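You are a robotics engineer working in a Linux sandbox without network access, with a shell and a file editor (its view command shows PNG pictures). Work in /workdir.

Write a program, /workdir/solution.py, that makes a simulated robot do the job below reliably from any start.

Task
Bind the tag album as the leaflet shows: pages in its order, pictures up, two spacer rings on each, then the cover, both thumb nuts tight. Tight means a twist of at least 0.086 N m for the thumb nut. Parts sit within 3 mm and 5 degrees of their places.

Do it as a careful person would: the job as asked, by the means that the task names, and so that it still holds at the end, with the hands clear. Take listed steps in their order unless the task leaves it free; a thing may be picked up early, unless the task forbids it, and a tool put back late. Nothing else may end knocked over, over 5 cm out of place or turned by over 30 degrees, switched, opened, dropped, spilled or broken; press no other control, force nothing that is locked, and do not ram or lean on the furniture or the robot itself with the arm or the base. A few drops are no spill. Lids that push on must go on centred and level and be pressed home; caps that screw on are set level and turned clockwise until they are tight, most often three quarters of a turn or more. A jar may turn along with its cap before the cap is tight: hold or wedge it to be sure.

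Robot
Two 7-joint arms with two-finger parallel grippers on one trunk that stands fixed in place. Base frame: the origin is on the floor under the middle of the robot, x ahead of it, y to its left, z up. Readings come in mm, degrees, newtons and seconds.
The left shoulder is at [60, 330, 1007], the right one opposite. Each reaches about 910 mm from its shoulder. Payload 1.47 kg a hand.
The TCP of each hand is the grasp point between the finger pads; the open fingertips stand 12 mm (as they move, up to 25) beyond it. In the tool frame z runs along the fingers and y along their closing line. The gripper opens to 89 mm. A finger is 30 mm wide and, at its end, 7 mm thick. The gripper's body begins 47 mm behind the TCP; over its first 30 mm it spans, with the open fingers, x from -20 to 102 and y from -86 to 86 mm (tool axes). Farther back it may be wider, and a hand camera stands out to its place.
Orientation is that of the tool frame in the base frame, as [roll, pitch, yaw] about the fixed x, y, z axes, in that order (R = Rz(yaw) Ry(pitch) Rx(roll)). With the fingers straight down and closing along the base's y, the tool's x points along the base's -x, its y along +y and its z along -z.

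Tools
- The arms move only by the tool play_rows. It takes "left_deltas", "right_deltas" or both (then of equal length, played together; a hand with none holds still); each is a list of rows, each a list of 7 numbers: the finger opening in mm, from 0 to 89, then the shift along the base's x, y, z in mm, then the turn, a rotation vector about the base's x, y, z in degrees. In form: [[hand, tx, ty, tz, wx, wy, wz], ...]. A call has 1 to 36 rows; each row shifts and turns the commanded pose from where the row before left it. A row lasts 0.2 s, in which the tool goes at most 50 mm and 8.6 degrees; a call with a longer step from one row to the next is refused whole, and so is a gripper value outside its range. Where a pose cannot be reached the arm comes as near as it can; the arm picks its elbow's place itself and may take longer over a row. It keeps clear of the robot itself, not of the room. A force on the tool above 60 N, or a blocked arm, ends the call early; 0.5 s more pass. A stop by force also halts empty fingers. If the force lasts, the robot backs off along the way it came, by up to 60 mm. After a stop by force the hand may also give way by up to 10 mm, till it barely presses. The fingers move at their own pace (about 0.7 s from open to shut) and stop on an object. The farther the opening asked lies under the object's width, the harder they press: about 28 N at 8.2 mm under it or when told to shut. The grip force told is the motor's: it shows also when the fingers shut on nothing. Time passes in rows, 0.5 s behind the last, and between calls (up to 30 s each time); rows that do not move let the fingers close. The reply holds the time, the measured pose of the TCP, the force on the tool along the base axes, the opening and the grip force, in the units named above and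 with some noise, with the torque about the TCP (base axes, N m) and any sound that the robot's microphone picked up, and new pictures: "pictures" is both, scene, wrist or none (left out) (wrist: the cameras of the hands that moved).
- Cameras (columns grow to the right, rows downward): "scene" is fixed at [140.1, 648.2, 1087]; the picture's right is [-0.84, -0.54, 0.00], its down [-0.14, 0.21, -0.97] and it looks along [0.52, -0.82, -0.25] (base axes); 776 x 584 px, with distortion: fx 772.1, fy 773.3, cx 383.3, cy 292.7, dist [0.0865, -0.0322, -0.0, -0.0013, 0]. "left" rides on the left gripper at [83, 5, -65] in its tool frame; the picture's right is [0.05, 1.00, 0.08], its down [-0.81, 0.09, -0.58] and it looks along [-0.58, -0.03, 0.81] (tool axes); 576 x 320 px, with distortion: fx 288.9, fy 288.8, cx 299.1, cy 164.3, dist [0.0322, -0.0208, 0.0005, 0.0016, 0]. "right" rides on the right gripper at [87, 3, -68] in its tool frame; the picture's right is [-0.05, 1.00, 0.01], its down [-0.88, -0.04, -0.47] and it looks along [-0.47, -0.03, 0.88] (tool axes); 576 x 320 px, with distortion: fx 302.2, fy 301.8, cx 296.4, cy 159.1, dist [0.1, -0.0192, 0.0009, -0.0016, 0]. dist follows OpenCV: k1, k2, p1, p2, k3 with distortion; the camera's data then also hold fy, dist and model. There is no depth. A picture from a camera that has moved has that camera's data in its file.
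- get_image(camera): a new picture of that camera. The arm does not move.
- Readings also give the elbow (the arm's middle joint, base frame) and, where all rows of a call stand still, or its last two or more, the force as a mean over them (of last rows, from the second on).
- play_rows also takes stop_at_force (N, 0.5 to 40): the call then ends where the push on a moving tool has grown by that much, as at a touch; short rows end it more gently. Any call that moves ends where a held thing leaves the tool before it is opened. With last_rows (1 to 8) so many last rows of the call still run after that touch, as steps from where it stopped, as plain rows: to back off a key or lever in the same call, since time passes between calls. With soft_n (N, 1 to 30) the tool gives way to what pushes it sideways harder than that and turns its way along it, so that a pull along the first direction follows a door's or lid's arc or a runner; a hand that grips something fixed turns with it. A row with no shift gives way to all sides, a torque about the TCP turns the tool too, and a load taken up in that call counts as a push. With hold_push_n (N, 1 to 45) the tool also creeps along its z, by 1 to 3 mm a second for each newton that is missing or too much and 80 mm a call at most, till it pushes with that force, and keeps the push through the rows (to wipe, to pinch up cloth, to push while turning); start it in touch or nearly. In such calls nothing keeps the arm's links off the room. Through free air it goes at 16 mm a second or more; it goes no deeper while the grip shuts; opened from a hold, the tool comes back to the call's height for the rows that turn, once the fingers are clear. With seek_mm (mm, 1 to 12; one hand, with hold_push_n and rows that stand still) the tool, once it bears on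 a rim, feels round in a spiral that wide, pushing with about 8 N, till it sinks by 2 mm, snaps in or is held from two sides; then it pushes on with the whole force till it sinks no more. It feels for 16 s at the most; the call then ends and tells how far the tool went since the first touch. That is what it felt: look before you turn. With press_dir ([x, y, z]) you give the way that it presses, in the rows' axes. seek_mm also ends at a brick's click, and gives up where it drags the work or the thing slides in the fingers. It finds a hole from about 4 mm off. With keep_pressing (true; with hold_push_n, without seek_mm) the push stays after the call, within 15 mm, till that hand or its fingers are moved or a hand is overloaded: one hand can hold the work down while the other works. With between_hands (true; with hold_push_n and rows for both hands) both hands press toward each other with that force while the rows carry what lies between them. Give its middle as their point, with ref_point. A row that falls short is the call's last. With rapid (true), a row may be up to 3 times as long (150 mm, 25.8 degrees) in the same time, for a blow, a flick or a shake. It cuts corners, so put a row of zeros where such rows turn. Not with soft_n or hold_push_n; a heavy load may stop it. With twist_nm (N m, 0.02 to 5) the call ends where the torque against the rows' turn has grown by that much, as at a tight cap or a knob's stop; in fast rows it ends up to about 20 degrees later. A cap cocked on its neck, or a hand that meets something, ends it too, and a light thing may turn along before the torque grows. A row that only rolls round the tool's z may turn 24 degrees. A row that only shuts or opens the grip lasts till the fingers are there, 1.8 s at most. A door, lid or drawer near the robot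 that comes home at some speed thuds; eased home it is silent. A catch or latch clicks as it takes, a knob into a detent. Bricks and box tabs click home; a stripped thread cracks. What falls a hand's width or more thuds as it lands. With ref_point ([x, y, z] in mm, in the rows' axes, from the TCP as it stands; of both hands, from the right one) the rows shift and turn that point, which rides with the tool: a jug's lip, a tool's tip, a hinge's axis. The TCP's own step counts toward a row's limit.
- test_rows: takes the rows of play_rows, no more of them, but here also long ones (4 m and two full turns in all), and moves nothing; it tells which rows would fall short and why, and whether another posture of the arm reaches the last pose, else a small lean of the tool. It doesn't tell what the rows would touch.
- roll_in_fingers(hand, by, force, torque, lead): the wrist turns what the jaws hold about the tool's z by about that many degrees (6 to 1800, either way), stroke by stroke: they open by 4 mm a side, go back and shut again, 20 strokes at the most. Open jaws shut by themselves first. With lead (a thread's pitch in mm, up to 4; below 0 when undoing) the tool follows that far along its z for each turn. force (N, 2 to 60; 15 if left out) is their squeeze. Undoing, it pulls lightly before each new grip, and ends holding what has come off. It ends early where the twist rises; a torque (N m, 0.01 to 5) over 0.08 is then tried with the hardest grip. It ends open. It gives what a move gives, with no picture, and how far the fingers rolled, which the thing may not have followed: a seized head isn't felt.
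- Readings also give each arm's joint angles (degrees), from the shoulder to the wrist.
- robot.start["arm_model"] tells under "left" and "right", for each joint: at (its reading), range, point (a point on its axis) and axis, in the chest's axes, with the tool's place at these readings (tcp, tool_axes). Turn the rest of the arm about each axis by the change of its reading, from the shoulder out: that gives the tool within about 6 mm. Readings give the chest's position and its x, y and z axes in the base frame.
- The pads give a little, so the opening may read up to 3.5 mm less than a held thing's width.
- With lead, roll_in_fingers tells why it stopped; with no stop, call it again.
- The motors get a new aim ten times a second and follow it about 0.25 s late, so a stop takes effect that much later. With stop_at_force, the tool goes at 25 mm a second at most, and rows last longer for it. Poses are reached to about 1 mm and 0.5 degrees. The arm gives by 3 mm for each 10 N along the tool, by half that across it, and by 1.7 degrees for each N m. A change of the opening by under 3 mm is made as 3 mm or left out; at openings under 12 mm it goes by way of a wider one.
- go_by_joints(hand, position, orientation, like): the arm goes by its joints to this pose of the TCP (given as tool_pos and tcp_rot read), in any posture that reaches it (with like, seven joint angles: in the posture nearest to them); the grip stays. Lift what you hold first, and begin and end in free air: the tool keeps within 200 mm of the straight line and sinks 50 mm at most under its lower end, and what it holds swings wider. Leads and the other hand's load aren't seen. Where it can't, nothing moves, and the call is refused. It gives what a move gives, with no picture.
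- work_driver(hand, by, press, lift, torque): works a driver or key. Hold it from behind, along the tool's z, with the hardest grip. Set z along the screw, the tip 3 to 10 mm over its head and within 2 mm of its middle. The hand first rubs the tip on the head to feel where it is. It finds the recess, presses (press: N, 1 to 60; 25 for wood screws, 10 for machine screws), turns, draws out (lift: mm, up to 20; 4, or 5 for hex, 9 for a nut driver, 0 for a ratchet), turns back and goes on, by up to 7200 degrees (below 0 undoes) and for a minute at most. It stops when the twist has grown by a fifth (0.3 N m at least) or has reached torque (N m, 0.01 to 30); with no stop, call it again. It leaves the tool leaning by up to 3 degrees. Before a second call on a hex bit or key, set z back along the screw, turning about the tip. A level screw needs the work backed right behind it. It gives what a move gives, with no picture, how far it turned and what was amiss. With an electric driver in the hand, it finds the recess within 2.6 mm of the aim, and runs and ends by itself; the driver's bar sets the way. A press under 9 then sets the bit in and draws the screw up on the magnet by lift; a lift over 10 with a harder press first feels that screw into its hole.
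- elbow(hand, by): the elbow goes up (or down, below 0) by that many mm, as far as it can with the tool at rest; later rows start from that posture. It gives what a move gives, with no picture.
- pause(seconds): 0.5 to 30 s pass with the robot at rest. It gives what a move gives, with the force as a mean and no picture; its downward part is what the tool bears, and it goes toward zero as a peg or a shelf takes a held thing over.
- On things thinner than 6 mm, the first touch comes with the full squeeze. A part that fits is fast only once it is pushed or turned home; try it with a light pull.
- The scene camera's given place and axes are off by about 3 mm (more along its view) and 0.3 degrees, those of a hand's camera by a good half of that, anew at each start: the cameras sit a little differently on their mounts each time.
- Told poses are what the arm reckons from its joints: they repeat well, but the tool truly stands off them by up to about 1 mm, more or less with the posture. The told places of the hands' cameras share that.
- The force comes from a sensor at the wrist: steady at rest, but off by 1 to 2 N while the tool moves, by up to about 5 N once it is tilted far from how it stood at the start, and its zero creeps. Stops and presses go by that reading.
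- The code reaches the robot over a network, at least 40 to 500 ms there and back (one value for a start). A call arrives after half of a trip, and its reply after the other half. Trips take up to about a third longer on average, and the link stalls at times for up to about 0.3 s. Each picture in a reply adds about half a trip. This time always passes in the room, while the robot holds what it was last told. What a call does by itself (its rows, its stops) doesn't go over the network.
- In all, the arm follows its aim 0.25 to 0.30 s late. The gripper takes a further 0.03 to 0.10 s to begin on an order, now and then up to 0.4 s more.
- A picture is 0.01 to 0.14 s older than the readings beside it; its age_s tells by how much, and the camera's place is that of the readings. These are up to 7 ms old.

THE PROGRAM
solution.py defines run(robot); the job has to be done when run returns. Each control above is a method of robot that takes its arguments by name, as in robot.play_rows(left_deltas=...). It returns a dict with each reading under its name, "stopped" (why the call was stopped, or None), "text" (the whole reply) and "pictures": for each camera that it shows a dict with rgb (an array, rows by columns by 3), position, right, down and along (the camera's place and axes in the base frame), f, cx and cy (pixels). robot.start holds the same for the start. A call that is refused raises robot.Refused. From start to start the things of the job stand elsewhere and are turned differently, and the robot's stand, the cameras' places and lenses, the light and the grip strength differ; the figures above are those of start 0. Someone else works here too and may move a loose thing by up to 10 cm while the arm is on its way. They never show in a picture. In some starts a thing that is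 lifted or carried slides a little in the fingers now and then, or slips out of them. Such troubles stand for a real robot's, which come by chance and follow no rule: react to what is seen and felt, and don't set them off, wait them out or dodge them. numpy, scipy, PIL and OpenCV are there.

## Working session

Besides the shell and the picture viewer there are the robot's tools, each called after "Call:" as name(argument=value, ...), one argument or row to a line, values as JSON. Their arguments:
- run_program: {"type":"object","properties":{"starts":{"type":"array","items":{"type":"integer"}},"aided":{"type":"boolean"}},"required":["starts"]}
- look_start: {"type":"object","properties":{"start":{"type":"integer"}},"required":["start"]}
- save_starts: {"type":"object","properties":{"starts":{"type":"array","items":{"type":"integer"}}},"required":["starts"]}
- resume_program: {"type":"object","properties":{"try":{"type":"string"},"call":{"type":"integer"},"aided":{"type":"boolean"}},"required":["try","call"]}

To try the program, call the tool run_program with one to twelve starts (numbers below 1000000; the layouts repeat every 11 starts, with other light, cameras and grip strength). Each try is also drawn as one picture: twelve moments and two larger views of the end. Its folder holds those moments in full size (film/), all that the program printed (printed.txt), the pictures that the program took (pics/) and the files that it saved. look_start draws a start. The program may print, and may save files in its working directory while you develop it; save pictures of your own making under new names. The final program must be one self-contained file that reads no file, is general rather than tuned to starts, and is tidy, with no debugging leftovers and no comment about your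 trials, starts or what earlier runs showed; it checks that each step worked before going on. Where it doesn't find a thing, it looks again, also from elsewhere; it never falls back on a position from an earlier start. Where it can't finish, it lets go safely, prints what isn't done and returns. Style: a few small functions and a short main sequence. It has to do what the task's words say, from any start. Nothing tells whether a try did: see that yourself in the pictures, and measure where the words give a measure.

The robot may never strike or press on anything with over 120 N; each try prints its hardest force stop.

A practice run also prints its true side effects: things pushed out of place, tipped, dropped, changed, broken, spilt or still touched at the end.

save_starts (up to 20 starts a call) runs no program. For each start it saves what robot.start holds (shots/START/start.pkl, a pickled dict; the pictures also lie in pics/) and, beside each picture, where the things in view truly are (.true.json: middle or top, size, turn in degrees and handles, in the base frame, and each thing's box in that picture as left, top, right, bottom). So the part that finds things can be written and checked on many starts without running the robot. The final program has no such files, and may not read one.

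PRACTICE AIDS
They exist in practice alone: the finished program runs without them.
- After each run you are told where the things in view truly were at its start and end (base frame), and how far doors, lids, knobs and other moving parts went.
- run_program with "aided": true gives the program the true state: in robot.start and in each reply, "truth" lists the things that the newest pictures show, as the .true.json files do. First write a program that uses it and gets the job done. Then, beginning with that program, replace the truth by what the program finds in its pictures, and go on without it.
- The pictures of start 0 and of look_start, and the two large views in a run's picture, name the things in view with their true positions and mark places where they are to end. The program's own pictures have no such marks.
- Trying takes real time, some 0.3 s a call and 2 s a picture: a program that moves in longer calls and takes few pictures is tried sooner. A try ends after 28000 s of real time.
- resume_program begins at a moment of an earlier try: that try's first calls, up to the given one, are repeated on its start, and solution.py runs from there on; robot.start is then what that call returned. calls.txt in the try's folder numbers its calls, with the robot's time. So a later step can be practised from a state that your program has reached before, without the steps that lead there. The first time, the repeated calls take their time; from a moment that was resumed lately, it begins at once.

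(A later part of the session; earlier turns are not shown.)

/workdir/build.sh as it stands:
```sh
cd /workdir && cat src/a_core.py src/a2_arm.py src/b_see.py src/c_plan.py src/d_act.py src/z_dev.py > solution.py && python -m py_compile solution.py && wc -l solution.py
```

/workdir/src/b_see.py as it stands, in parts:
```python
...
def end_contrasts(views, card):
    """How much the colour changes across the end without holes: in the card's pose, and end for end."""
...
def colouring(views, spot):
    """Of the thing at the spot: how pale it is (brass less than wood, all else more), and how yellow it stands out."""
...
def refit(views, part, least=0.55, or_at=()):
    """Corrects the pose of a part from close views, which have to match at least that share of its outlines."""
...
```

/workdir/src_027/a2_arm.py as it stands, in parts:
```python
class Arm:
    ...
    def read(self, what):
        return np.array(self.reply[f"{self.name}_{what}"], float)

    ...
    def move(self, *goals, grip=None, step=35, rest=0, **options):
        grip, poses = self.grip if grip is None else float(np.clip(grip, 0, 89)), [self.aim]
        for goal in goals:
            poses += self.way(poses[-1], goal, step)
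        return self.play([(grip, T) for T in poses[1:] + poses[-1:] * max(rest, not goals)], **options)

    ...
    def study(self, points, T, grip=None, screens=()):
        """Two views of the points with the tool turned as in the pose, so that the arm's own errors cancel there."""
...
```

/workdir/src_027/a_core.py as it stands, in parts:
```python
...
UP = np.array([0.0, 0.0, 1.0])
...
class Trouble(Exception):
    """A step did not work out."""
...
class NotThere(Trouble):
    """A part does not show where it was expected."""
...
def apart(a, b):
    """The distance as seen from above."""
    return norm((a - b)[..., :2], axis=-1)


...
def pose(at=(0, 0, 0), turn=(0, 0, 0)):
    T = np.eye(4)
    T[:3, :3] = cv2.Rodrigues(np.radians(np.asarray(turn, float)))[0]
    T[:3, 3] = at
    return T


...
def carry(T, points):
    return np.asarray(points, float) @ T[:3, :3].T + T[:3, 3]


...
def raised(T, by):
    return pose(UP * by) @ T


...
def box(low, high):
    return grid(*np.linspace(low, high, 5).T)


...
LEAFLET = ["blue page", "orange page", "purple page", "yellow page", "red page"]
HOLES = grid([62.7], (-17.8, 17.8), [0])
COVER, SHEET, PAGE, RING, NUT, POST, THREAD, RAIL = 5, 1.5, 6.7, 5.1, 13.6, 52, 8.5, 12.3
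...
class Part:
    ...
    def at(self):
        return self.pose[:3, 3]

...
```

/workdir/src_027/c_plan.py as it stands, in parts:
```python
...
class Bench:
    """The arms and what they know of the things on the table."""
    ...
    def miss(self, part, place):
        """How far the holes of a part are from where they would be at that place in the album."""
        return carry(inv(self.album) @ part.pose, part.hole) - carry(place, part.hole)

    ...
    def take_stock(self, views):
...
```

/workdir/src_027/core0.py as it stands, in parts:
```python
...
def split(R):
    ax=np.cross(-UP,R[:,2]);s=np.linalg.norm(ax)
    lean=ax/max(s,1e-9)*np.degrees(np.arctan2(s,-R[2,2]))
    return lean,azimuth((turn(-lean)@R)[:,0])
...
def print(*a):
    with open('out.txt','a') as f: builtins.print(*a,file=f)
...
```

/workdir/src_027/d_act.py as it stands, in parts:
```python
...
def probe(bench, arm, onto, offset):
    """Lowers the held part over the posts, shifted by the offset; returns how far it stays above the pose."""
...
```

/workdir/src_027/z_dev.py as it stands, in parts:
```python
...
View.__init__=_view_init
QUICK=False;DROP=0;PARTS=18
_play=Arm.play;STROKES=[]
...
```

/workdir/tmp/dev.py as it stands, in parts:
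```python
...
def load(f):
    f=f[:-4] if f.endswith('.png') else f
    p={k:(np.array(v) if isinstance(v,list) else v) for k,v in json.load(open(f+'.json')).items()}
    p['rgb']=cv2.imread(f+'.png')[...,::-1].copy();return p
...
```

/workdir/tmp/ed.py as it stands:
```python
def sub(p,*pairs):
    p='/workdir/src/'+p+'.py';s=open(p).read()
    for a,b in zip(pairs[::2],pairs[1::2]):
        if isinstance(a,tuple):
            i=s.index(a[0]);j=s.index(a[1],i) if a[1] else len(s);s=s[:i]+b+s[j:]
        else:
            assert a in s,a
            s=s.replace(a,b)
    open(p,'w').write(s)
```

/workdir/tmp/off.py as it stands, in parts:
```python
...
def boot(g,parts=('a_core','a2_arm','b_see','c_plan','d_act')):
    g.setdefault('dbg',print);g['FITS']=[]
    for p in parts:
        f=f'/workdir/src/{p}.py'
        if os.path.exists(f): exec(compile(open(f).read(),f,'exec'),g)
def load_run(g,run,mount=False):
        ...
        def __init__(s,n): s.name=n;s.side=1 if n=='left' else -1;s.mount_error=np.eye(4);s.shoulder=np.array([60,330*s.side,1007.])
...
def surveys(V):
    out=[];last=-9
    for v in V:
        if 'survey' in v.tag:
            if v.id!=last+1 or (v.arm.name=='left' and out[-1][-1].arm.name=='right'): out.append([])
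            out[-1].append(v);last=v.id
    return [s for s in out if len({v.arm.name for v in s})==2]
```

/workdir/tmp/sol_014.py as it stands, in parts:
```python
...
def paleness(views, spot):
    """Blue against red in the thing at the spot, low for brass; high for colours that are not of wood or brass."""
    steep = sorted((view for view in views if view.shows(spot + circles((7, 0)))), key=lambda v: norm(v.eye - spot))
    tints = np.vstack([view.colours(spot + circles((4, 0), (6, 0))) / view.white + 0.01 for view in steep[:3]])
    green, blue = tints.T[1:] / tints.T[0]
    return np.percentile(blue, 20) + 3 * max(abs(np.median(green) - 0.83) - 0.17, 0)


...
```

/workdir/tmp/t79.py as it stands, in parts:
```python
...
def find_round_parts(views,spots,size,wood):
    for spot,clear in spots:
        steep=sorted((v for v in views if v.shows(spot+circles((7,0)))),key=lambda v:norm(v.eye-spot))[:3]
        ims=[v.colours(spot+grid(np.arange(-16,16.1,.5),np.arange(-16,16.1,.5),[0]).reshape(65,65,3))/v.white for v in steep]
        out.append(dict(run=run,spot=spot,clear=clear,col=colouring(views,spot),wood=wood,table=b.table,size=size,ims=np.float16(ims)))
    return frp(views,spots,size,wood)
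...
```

```bash
cd /workdir/tmp; python - <<'E'
from ed import sub
sub('b_see',('def find_round_parts(','def refit('),'''def find_round_parts(views, spots, size, wood, count):
    """Up to count rings among the spots, and what may be nuts, the likeliest first; wood is a ring's paleness."""
    rings, nuts, level = [], [], np.median([spot[2] for spot, _ in spots[:count]] or 0)
    looks = [(spot, clear, *colouring(views, spot)) for spot, clear in spots]
    unlike_ring = [abs(pale / wood - 1) + abs(spot[2] - level) / 40 - clear for spot, clear, pale, _ in looks]
    for spot, clear, pale, yellow in (looks[i] for i in np.argsort(unlike_ring)):
        brassy = clear - max(pale / wood, 0.6) + min(yellow, 0.25)
        if len(rings) < count and clear > 0.66 and 0.78 < pale / wood < 1.4:
            rings.append(Part("ring", pose(spot - UP * RING), size))
        elif brassy > -0.05:
            nuts.append((brassy, Part("nut", pose(spot - UP * 3), size)))
    return rings, [nut for _, nut in sorted(nuts, key=lambda pair: -pair[0])]


''')
sub('c_plan','''        rings, nuts = find_round_parts(views, spots, self.size, self.wood)
''','''        missing = len(LEAFLET) * len(HOLES) - sum(name == "ring" for name, _ in self.bound)
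        rings, nuts = find_round_parts(views, spots, self.size, self.wood, missing)
''','''        if top not in cards:
            if self.album is None:
                raise Trouble("the back cover is not in sight")
            cards[top] = self.cards[top]
        if self.album is None:
            self.size, self.table = cards[top].size, np.median([card.at[2] for card in cards.values()]) - RAIL
''','''        if self.album is None:
            if top not in cards:
                raise Trouble("the back cover is not in sight")
            self.size, self.table = cards[top].size, np.median([card.at[2] for card in cards.values()]) - RAIL
        elif top not in cards or cards[top].pose[:, 0] @ self.album[:, 0] < 0:
            cards[top] = self.cards[top]
''')
sub('d_act','''    read(arm.study(carry(part.pose, box(body.min(0) - margin, body.max(0) + margin)), T, grip, screens), part)
''','''    read(arm.study(carry(part.pose, box(body.min(0) - margin, body.max(0) + margin)), T, grip, screens), part)
    if not part.round and np.divide(*end_contrasts(part.views, part)) < 0.25:
        raise NotThere(f"the {part.name} lies the other way round")
''','''pose(turn=UP * -45), 60, partial(read, least=0.5))''','''pose(turn=UP * -45), 60, partial(read, least=0.55))''',
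'''        if probe(bench, arm, onto, offset) < beside - 0.7:
            break
''','''        height = probe(bench, arm, onto, offset)
        if height < -2.5:
            bench.threaded = None
            raise Trouble("the nut does not meet its post")
        if height < beside - 0.7:
            break
''','''    if norm(bench.miss(part, place)[:2]) > 5:
        raise NotThere(f"the {name} lies beside the posts")
''','''    miss = bench.miss(part, place)
    if norm(miss[:2]) > 5 or name == "ring" and miss[2] < -3:
        raise NotThere(f"the {name} does not show on the posts")
''')
sub('a2_arm','''        aim = goal
        for _ in range(4):
            self.move(raised(aim, 4), aim, step=4.5, rest=1)
''','''        aim, free = goal, self.read("wrist_force")
        for _ in range(4):
            self.move(raised(aim, 4), aim, step=4.5, rest=1)
            if norm(self.read("wrist_force") - free) > 5:
                raise Trouble(f"something is in the way of the {self.name} hand")
''')
E
cd ..; sh build.sh; sed -n 150,290p src/c_plan.py; sed -n 1,92p src/a_core.py
```

```text
1417 solution.py


# ---------------------------------------------------------------- choosing a grasp

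ENTRY, HOOK_OPENING = 6, 45


def card_grasps(bench, card):
    """Poses of the tool in the card's frame that pinch its long edges, with their costs."""
    edge, tip = BODIES[card.name][0][:, 2].max() * card.size, tip_length(card.width)
    depths = {7.5: 0, 4.5: 1, edge - 2: 7}
    for along, heading, pitch, roll, depth in product(range(-48, 43, 6), (0, 180), range(-20, 41, 5), (-7, 0, 7), depths):
        sink = depth - 13 * abs(np.sin(np.radians(pitch))) + card.width / 2 * abs(np.radians(roll))
        yield (pose((along, 0, edge)) @ attitude(heading, pitch, roll) @ pose(UP * (sink - tip)),
               ((along + 4) / 30) ** 2 + max(pitch / 35, -pitch / 15) ** 2 + abs(roll) / 7 + depths[depth])


def round_grasp(part, pitch, depth, back=0):
    """The pose of the tool in a level frame at the part whose fingers reach that deep below its top."""
    angle = np.radians(pitch)
    lowest = (tip_length(part.width) - 2.5) * np.cos(angle) + 13 * abs(np.sin(angle)) + 2.5
    return pose((back, 0, part.corners[:, 2].max() - part.at[2] - depth + lowest)) @ attitude(0, pitch)


def round_grasps(part):
    """Grasps on a ring or nut with their costs; near a wall it can be taken with the edges of the pads."""
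    depths = (8, 4) if part.name == "ring" else (NUT * part.size - 2.5, 6)
    for pitch, depth in product(range(0, 46, 5), depths):
        cost = (pitch / 30) ** 2 + 2 * (depth < depths[0])
        yield round_grasp(part, pitch, depth), cost
        for back in (-12.5, -7, 7, 12.5):
            if pitch <= 20 and depth - (13 - back) * np.radians(pitch) > 2:
                yield round_grasp(part, pitch, depth, back - 0.38 * pitch), cost + 1 + abs(back) / 4


def spun(at):
    return [pose(at, UP * heading) for heading in range(0, 360, 15)]


def plan(bench, arms, part, starts, grasps, goals, limit=2 * TOO_COSTLY):
    """The easiest way to take the part at one of its starts to one of its goals: the arm and its two poses."""
    gap, points = bench.relief(part), np.r_[hand_points(part.width + 9), hand_points(part.width)[:252]]
    (grasps, grasp_costs), (goals, goal_costs) = (map(np.array, zip(*pairs)) for pairs in (grasps, goals))
    tools, ways = np.r_[starts, goals][:, None] @ grasps, []
    lifted = tools.copy()
    lifted[..., 2, 3] = arms[0].clear_level + 25
    for arm in arms:
        cost = arm.strain(lifted)
        for costs, poses, within in zip(cost, tools, cost < 2 * TOO_COSTLY):
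            costs[within] += ramp(gap(poses[within], points), 2.5, -0.5)
        picks, puts = cost[:len(starts)], cost[len(starts):] + goal_costs[:, None]
        total = picks.min(0) + puts.min(0) + grasp_costs
        best = total.argmin()
        ways.append((total[best], arm, starts[picks[:, best].argmin()] @ grasps[best],
                     goals[puts[:, best].argmin()] @ grasps[best]))
        plan.info[arm.name] = (picks[:, best].min(), puts[:, best].min(), grasp_costs[best], goal_costs[puts[:, best].argmin()])
    cost, arm, pick, put = min(ways, key=lambda way: way[0])
    G = inv(part.pose) @ pick
    dbg('plan', part.name, part.at.round(), arm.name, round(cost, 1), np.array(plan.info[arm.name]).round(1), 'G', G[:3, 3].round(), np.degrees(np.arcsin(G[2, :2])).round(), round(azimuth(G[:3, 0])),
        'post', np.round(arm.posture(pick)), np.round(arm.posture(put)), 'gap', gap(pick, points).round(1), gap(put, points).round(1), 'tilt', round(tilt(put @ inv(G))))
    if cost > limit:
        raise OutOfReach(f"there is no way to take the {part.name}")
    return arm, pick, put


def touching(spot, T, opening):
    """The pose of the tool, turned as given, in which its fingertips rest on the spot."""
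    points = carry(T, hand_points(opening))
    return pose(spot - points[points[:, 2] < points[:, 2].min() + 0.1].mean(0)) @ T


def plan_hook(bench, arm, card, far):
    """The pose of the tool with the fingertips behind the card's far edge, if possible down between the rails."""
    gap, hooks = bench.relief(card), []
    for along, pitch, depth in product(range(-20, 21, 5), range(25, 56, 5), (4, -2)):
        behind = far * (card.width / 2 + 5 + (depth + COVER) * np.tan(np.radians(pitch))) - UP * depth
        T = touching(carry(card.pose, (along, 0, 0)) + behind, attitude(azimuth(far), pitch), HOOK_OPENING)
        cost = ramp(gap(T, hand_points(HOOK_OPENING)), 2, -0.5) + (along / 15) ** 2 + 5 * (depth < 0)
        hooks.append((cost + arm.strain(raised(T, 20)), T))
    dbg('HOOK', *[(round(c, 1), (inv(card.pose) @ T)[:3, 3].round()) for c, T in [min(hooks, key=lambda hook: hook[0])]])
    return min(hooks, key=lambda hook: hook[0])[1]


def plan_stroke(bench, place):
    """The pitch and the headings of a clockwise stroke on the nut at that place."""
    arm, strokes = bench.turner, []
    headings = azimuth(bench.album[:3, 0]) - 97 * arm.side + np.arange(50, -51, -5)
    for pitch in range(20, 41, 5):
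        tools = [pose((bench.album @ place)[:3, 3] + UP * 50) @ attitude(heading, pitch) for heading in headings]
        strokes.append((pitch, headings[arm.strain(np.array(tools)) < 2]))
    pitch, headings = max(strokes, key=lambda stroke: min(len(stroke[1]), 14))
    if len(headings) < 5:
        raise OutOfReach("the posts are too far off to turn a nut")
    return pitch, headings


def plan_binding(bench, part, place):
    """Plans to carry a part to where it has just gone onto the posts above its place."""
    onto = bench.album @ pose((*place[:2, 3], POST * bench.size - part.body[:, 2].min() - ENTRY))
    if part.round:
        grasps, limit = round_grasps(part), 2 * TOO_COSTLY
        if part.name == "nut":
            deep = NUT * part.size - 2.5
            grasps, limit = [(round_grasp(part, pitch, deep), (pitch / 20) ** 2) for pitch in range(0, 31, 5)], 7
        return plan(bench, bench.arms, part, spun(part.at), grasps, [(T, 0) for T in spun(onto[:3, 3])], limit)
    goals = [(onto @ about(bench.hinge, (roll, lift, 0)), (roll / 4.5) ** 2 + (lift / 4.5) ** 2)
             for roll, lift in product((-7, -3.5, 0, 3.5, 7), (0, 4))]
    limit = TOO_COSTLY * (1 if abs(part.at[2] - bench.table - RAIL) < 4 else 2)
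    return plan(bench, bench.arms, part, [part.pose], card_grasps(bench, part), goals, limit)


def plan_relay(bench, card, place):
    """Plans to lay a card across the album, where either hand can get a better grasp on it."""
    goals = [(bench.album @ place @ pose((along, 0, 6), UP * side * heading) @ pose((6, 0, 0)), abs(heading - 90) / 15)
             for along, side, heading in product((-35, -10), (1, -1), (70, 90, 110))]
    return plan(bench, bench.arms, card, [card.pose], card_grasps(bench, card), goals, TOO_COSTLY)


def plan_nut_move(bench, nut, tip):
    """Plans to carry a nut to a bare spot, and either to tip its hole a quarter turn down or to lay it handier."""
    starts = [pose(nut.at, UP * azimuth(nut.pose[:3, 2]))] if nut.on_its_side else spun(nut.at)
    grasps = list(round_grasps(nut))
    if tip:
        grasps = [(round_grasp(nut, -12, np.ptp(nut.corners[:, 2]) - above, 10), above - 2) for above in (2, 4)]
        goals = bench.free_spots(nut, pose(UP * 11 * nut.size, (0, -68, 0)))
    elif nut.on_its_side:
        grasps = [(turn @ T, cost) for turn in spun(np.zeros(3))[::6] for T, cost in grasps]
        goals = bench.free_spots(nut, pose(UP * 8), range(-60, 61, 30))
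    else:
        goals = bench.free_spots(nut, pose(UP * 7), range(0, 360, 30))
    return plan(bench, bench.arms, nut, starts, grasps, goals)


def plan_return(bench, arm):
    """The pose in which to let go of the held part: a ring at a bare spot, all else where it was taken."""
    ring = arm.held
    if ring.name != "ring":
        return arm.taken_at
    goals = bench.free_spots(ring, pose(UP * 7))
    return plan(bench, [arm], ring, [ring.pose], [(inv(ring.pose) @ arm.taken_at, 0)], goals, np.inf)[2]
plan.info = {}
"""Binds the tag album: five pages with two spacer rings on each, the front cover and two thumb nuts."""
from contextlib import suppress
from functools import cached_property, partial
from itertools import product

import cv2
import numpy as np
from numpy.linalg import inv, norm
from scipy import ndimage
from scipy.spatial.transform import Rotation

UP = np.array([0.0, 0.0, 1.0])
TOO_COSTLY = 10


class Trouble(Exception):
    """A step did not work out."""


class OutOfReach(Trouble):
    """No grasp will do."""


class NotThere(Trouble):
    """A part does not show where it was expected."""


# ---------------------------------------------------------------- geometry (mm, degrees, 4 x 4 poses)

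def wrap(angle):
    return (angle + 180) % 360 - 180


def azimuth(v):
    return np.degrees(np.arctan2(v[1], v[0]))


def apart(a, b):
    """The distance as seen from above."""
    return norm((a - b)[..., :2], axis=-1)


def toward(angle):
    a = np.radians(angle)
    return np.stack([np.cos(a), np.sin(a), 0 * a], -1)


def pose(at=(0, 0, 0), turn=(0, 0, 0)):
    T = np.eye(4)
    T[:3, :3] = cv2.Rodrigues(np.radians(np.asarray(turn, float)))[0]
    T[:3, 3] = at
    return T


def turn_of(T):
    return Rotation.from_matrix(T[:3, :3]).as_rotvec(degrees=True)


def carry(T, points):
    return np.asarray(points, float) @ T[:3, :3].T + T[:3, 3]


def about(point, turn):
    return pose(point, turn) @ pose(-point)


def tilt(T):
    return np.degrees(np.arccos(np.clip(T[2, 2], -1, 1)))


def raised(T, by):
    return pose(UP * by) @ T


def attitude(heading, pitch=0, roll=0):
    """Fingers down with the camera on the side of the heading; pitch lifts the camera."""
    return pose(turn=UP * heading) @ pose(turn=(roll, 0, 0)) @ pose(turn=(0, -pitch, 0)) @ np.diag([1.0, -1, -1, 1])


def lean_and_heading(T):
    axis = np.cross(-UP, T[:3, 2])
    lean = axis / max(norm(axis), 1e-9) * np.degrees(np.arctan2(norm(axis), -T[2, 2]))
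    return lean, azimuth((pose(turn=-lean) @ T)[:3, 0])


def on_level(eye, point, z):
    """Where the ray from the eye through the point meets the level z."""
    return eye + (point - eye) * (z - eye[2]) / (point - eye)[..., 2:]


def grid(xs, ys, zs):
    return np.array(list(product(xs, ys, zs)), float)
```

```bash
cd /workdir; cat > tmp/t82.py <<'E'
import glob,re,sys,collections
C=collections.Counter()
for f in sorted(glob.glob(f'runs/{sys.argv[1]}*/out.txt')):
    S=[];lf=False
    for l in open(f):
        m=re.match(r' +(\d+) (.) (\S+) t ',l)
        if m:
            lf='look_for' in m[3]
            if not lf and 'park' not in m[3] and S:
                C[S[0][0],len(S)]+=1
                if len(S)>1 and S[0][1]<.7: print(f.split('/')[1][4:],m[1],S[0][0],*[s[1] for s in S],end='; ')
                S=[]
        m=re.match(r'refit (\w+)\D* ([\d.]+)',l)
        if m and lf: S.append((m[1],float(m[2])))
print(C)
E
python tmp/t82.py 027; cat > tmp/t83.py <<'E'
"""take_stock on first surveys: ring count and nuts against later fits; end check on close looks"""
import sys;sys.path.insert(0,'tmp')
from off import *
import warnings,re;warnings.simplefilter('ignore')
dbg=lambda *a:None
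boot(globals())
def mk(arms):
    b=Bench.__new__(Bench);g=globals();A=g['Arm'];g['Arm']=lambda r,n:arms[n];b.__init__(None);g['Arm']=A;return b
Q=[]
for run in sorted(sum((glob.glob(f'runs/{r}_start*') for r in sys.argv[1:]),[])):
    run=run[5:];arms,V=load_run(globals(),run,True);b=mk(arms)
    b.take_stock(surveys(V)[0][-24:])
    F=pickle.load(open(f'runs/{run}/fits.pkl','rb'))
    k=lambda p:([f[0][0] for f in F if f[0] in('ring','nut') and apart(f[2][:3,3],p.at)<6 and f[3]>.6]+['?'])[0]
    print(run[-2:],len(b.cards),''.join(map(k,b.rings)),''.join(map(k,b.nuts)),end='; ')
    for n,s,T,m,js in F:
        if n not in('ring','nut') and m>.55 and 'examine' in V[js[0]].tag:
            Q.append((round(float(np.divide(*end_contrasts([V[j] for j in js],Part(n,T,s)))),2),run[-2:],n[:3],js[0]))
print(len(Q),sorted(Q)[:6])
E
(python tmp/t83.py 027 > tmp/o1.txt &  python tmp/t83.py 023 022 > tmp/o2.txt; wait); cat tmp/o1.txt tmp/o2.txt
```

```text
Counter()
26 7 rrrrrrrrrr nn; 33 7 rrrrrrrrrr nn; 34 7 rrrrrrrrrr nn?; 35 7 rrrrrrrrr? nr; 36 7 rrrrrrrrrr nn; 37 7 rrrrrrrrrr nn; 38 7 rrrrrrrrrr nn; 39 7 rrrrrrrrrr nn???; 40 7 rrrrrrrrrr nn; 41 7 rrrrrrrrrr nn; 42 7 rrrrrrrrrr nn; 43 7 rrrrrrrrrr nn; 220 [(0.05, '33', 'fro', 221), (0.07, '33', 'fro', 216), (0.13, '33', 'fro', 235), (0.99, '35', 'fro', 248), (1.31, '33', 'yel', 149), (1.63, '33', 'blu', 41)]
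11 7 rrrrrrrrrr nn; 12 7 rrrrrrrrrr nn; 13 7 rrrrrrrrrr nn; 14 7 rrrrrrrrrr nn; 15 7 rrrrrrrrrr nn; 16 7 rrrrrrrrrr nn; 17 7 rrrrrrrrrr nn; 19 7 rrrrrrrrrr nn?; 20 7 rrrrrrrrrr nn; 21 7 rrrrrrrrrr nn; t7 7 rrrrrrrrrr nn; 22 7 rrrrrrrrrr nn?; 23 7 rrrrrrrrrr nn; 24 7 ?????????? nn; 26 7 rrr??????? nn; 27 7 rrrrrrrrrr nn; 28 7 rrrrrr???? ?n; 29 7 rrrrrrrrrr nn; 30 7 rrrrrrrrrr nn; 31 7 rrrrrrrrrr nn; 32 7 rrr??????? nn; 47 7 rrrr?????? nn; 315 [(0.35, '22', 'yel', 91), (0.54, '12', 'yel', 94), (0.59, '17', 'blu', 41), (0.88, '16', 'ora', 132), (0.98, '47', 'blu', 71), (1.0, '16', 'red', 190)]
```

```bash
cd /workdir; sed -i 's/part)) < 0.25:/part)) < 0.2:/' src/d_act.py; cat > tmp/t82.py <<'E'
import glob,re,sys,collections,pickle
C=collections.Counter()
for r in sorted(glob.glob(f'runs/{sys.argv[1]}*')):
    V=pickle.load(open(r+'/views.pkl','rb'));F=pickle.load(open(r+'/fits.pkl','rb'));G=[];last=None
    for n,s,T,m,js in F:
        if 'look_for' in V[js[0]]['tag']:
            if last and last[4][-1]+1==js[0] and len(G[-1])<4 and last[3]<(.7,.65)[len(G[-1])-2]: G[-1].append(round(float(m),2))
            else: G.append([(n[:4],js[0]),round(float(m),2)])
            last=(n,s,T,m,js)
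    for g in G:
        C[g[0][0] if g[0][0] in('ring','nut') else 'card',len(g)-1]+=1
        if len(g)>2: print(r[-2:],*g[0],*g[1:],end='; ')
print(C)
E
python tmp/t82.py 027
```

```text
26 ring 104 0.68 0.73; 33 ring 155 0.65 0.67; 33 nut 229 0.67 0.81; 33 nut 237 0.66 0.7; 33 nut 275 0.27 0.29 0.25; 33 nut 305 0.3 0.25 0.25; 33 nut 329 0.33 0.39 0.27; 33 nut 359 0.28 0.31 0.23; 33 nut 375 0.22 0.27 0.23; 33 nut 405 0.19 0.28 0.24; 33 nut 421 0.29 0.25 0.27; 35 ring 47 0.54 0.5 0.51; 35 ring 53 0.48 0.48 0.52; 35 ring 59 0.53 0.51 0.56; 36 nut 30 0.67 0.75; 38 nut 275 0.65 0.86; 39 nut 30 0.7 0.67; 39 nut 165 0.67 0.71; 39 nut 173 0.61 0.84; 40 nut 28 0.61 0.57 0.75; 40 nut 183 0.62 0.71; 41 nut 28 0.63 0.84; 42 nut 189 0.69 0.66; 42 nut 197 0.65 0.66; Counter({('ring', 1): 118, ('nut', 1): 109, ('card', 1): 76, ('nut', 2): 11, ('nut', 3): 8, ('ring', 3): 3, ('ring', 2): 2})
```

```bash
cd /workdir; sed -i 's/partial(read, least=0.55))/partial(read, least=0.58))/' src/d_act.py; sed -i 's/^QUICK=False/QUICK=True/' src/z_dev.py; sh build.sh; python -c "import ast;ast.parse(open('solution.py').read())"
```

```text
1417 solution.py
```

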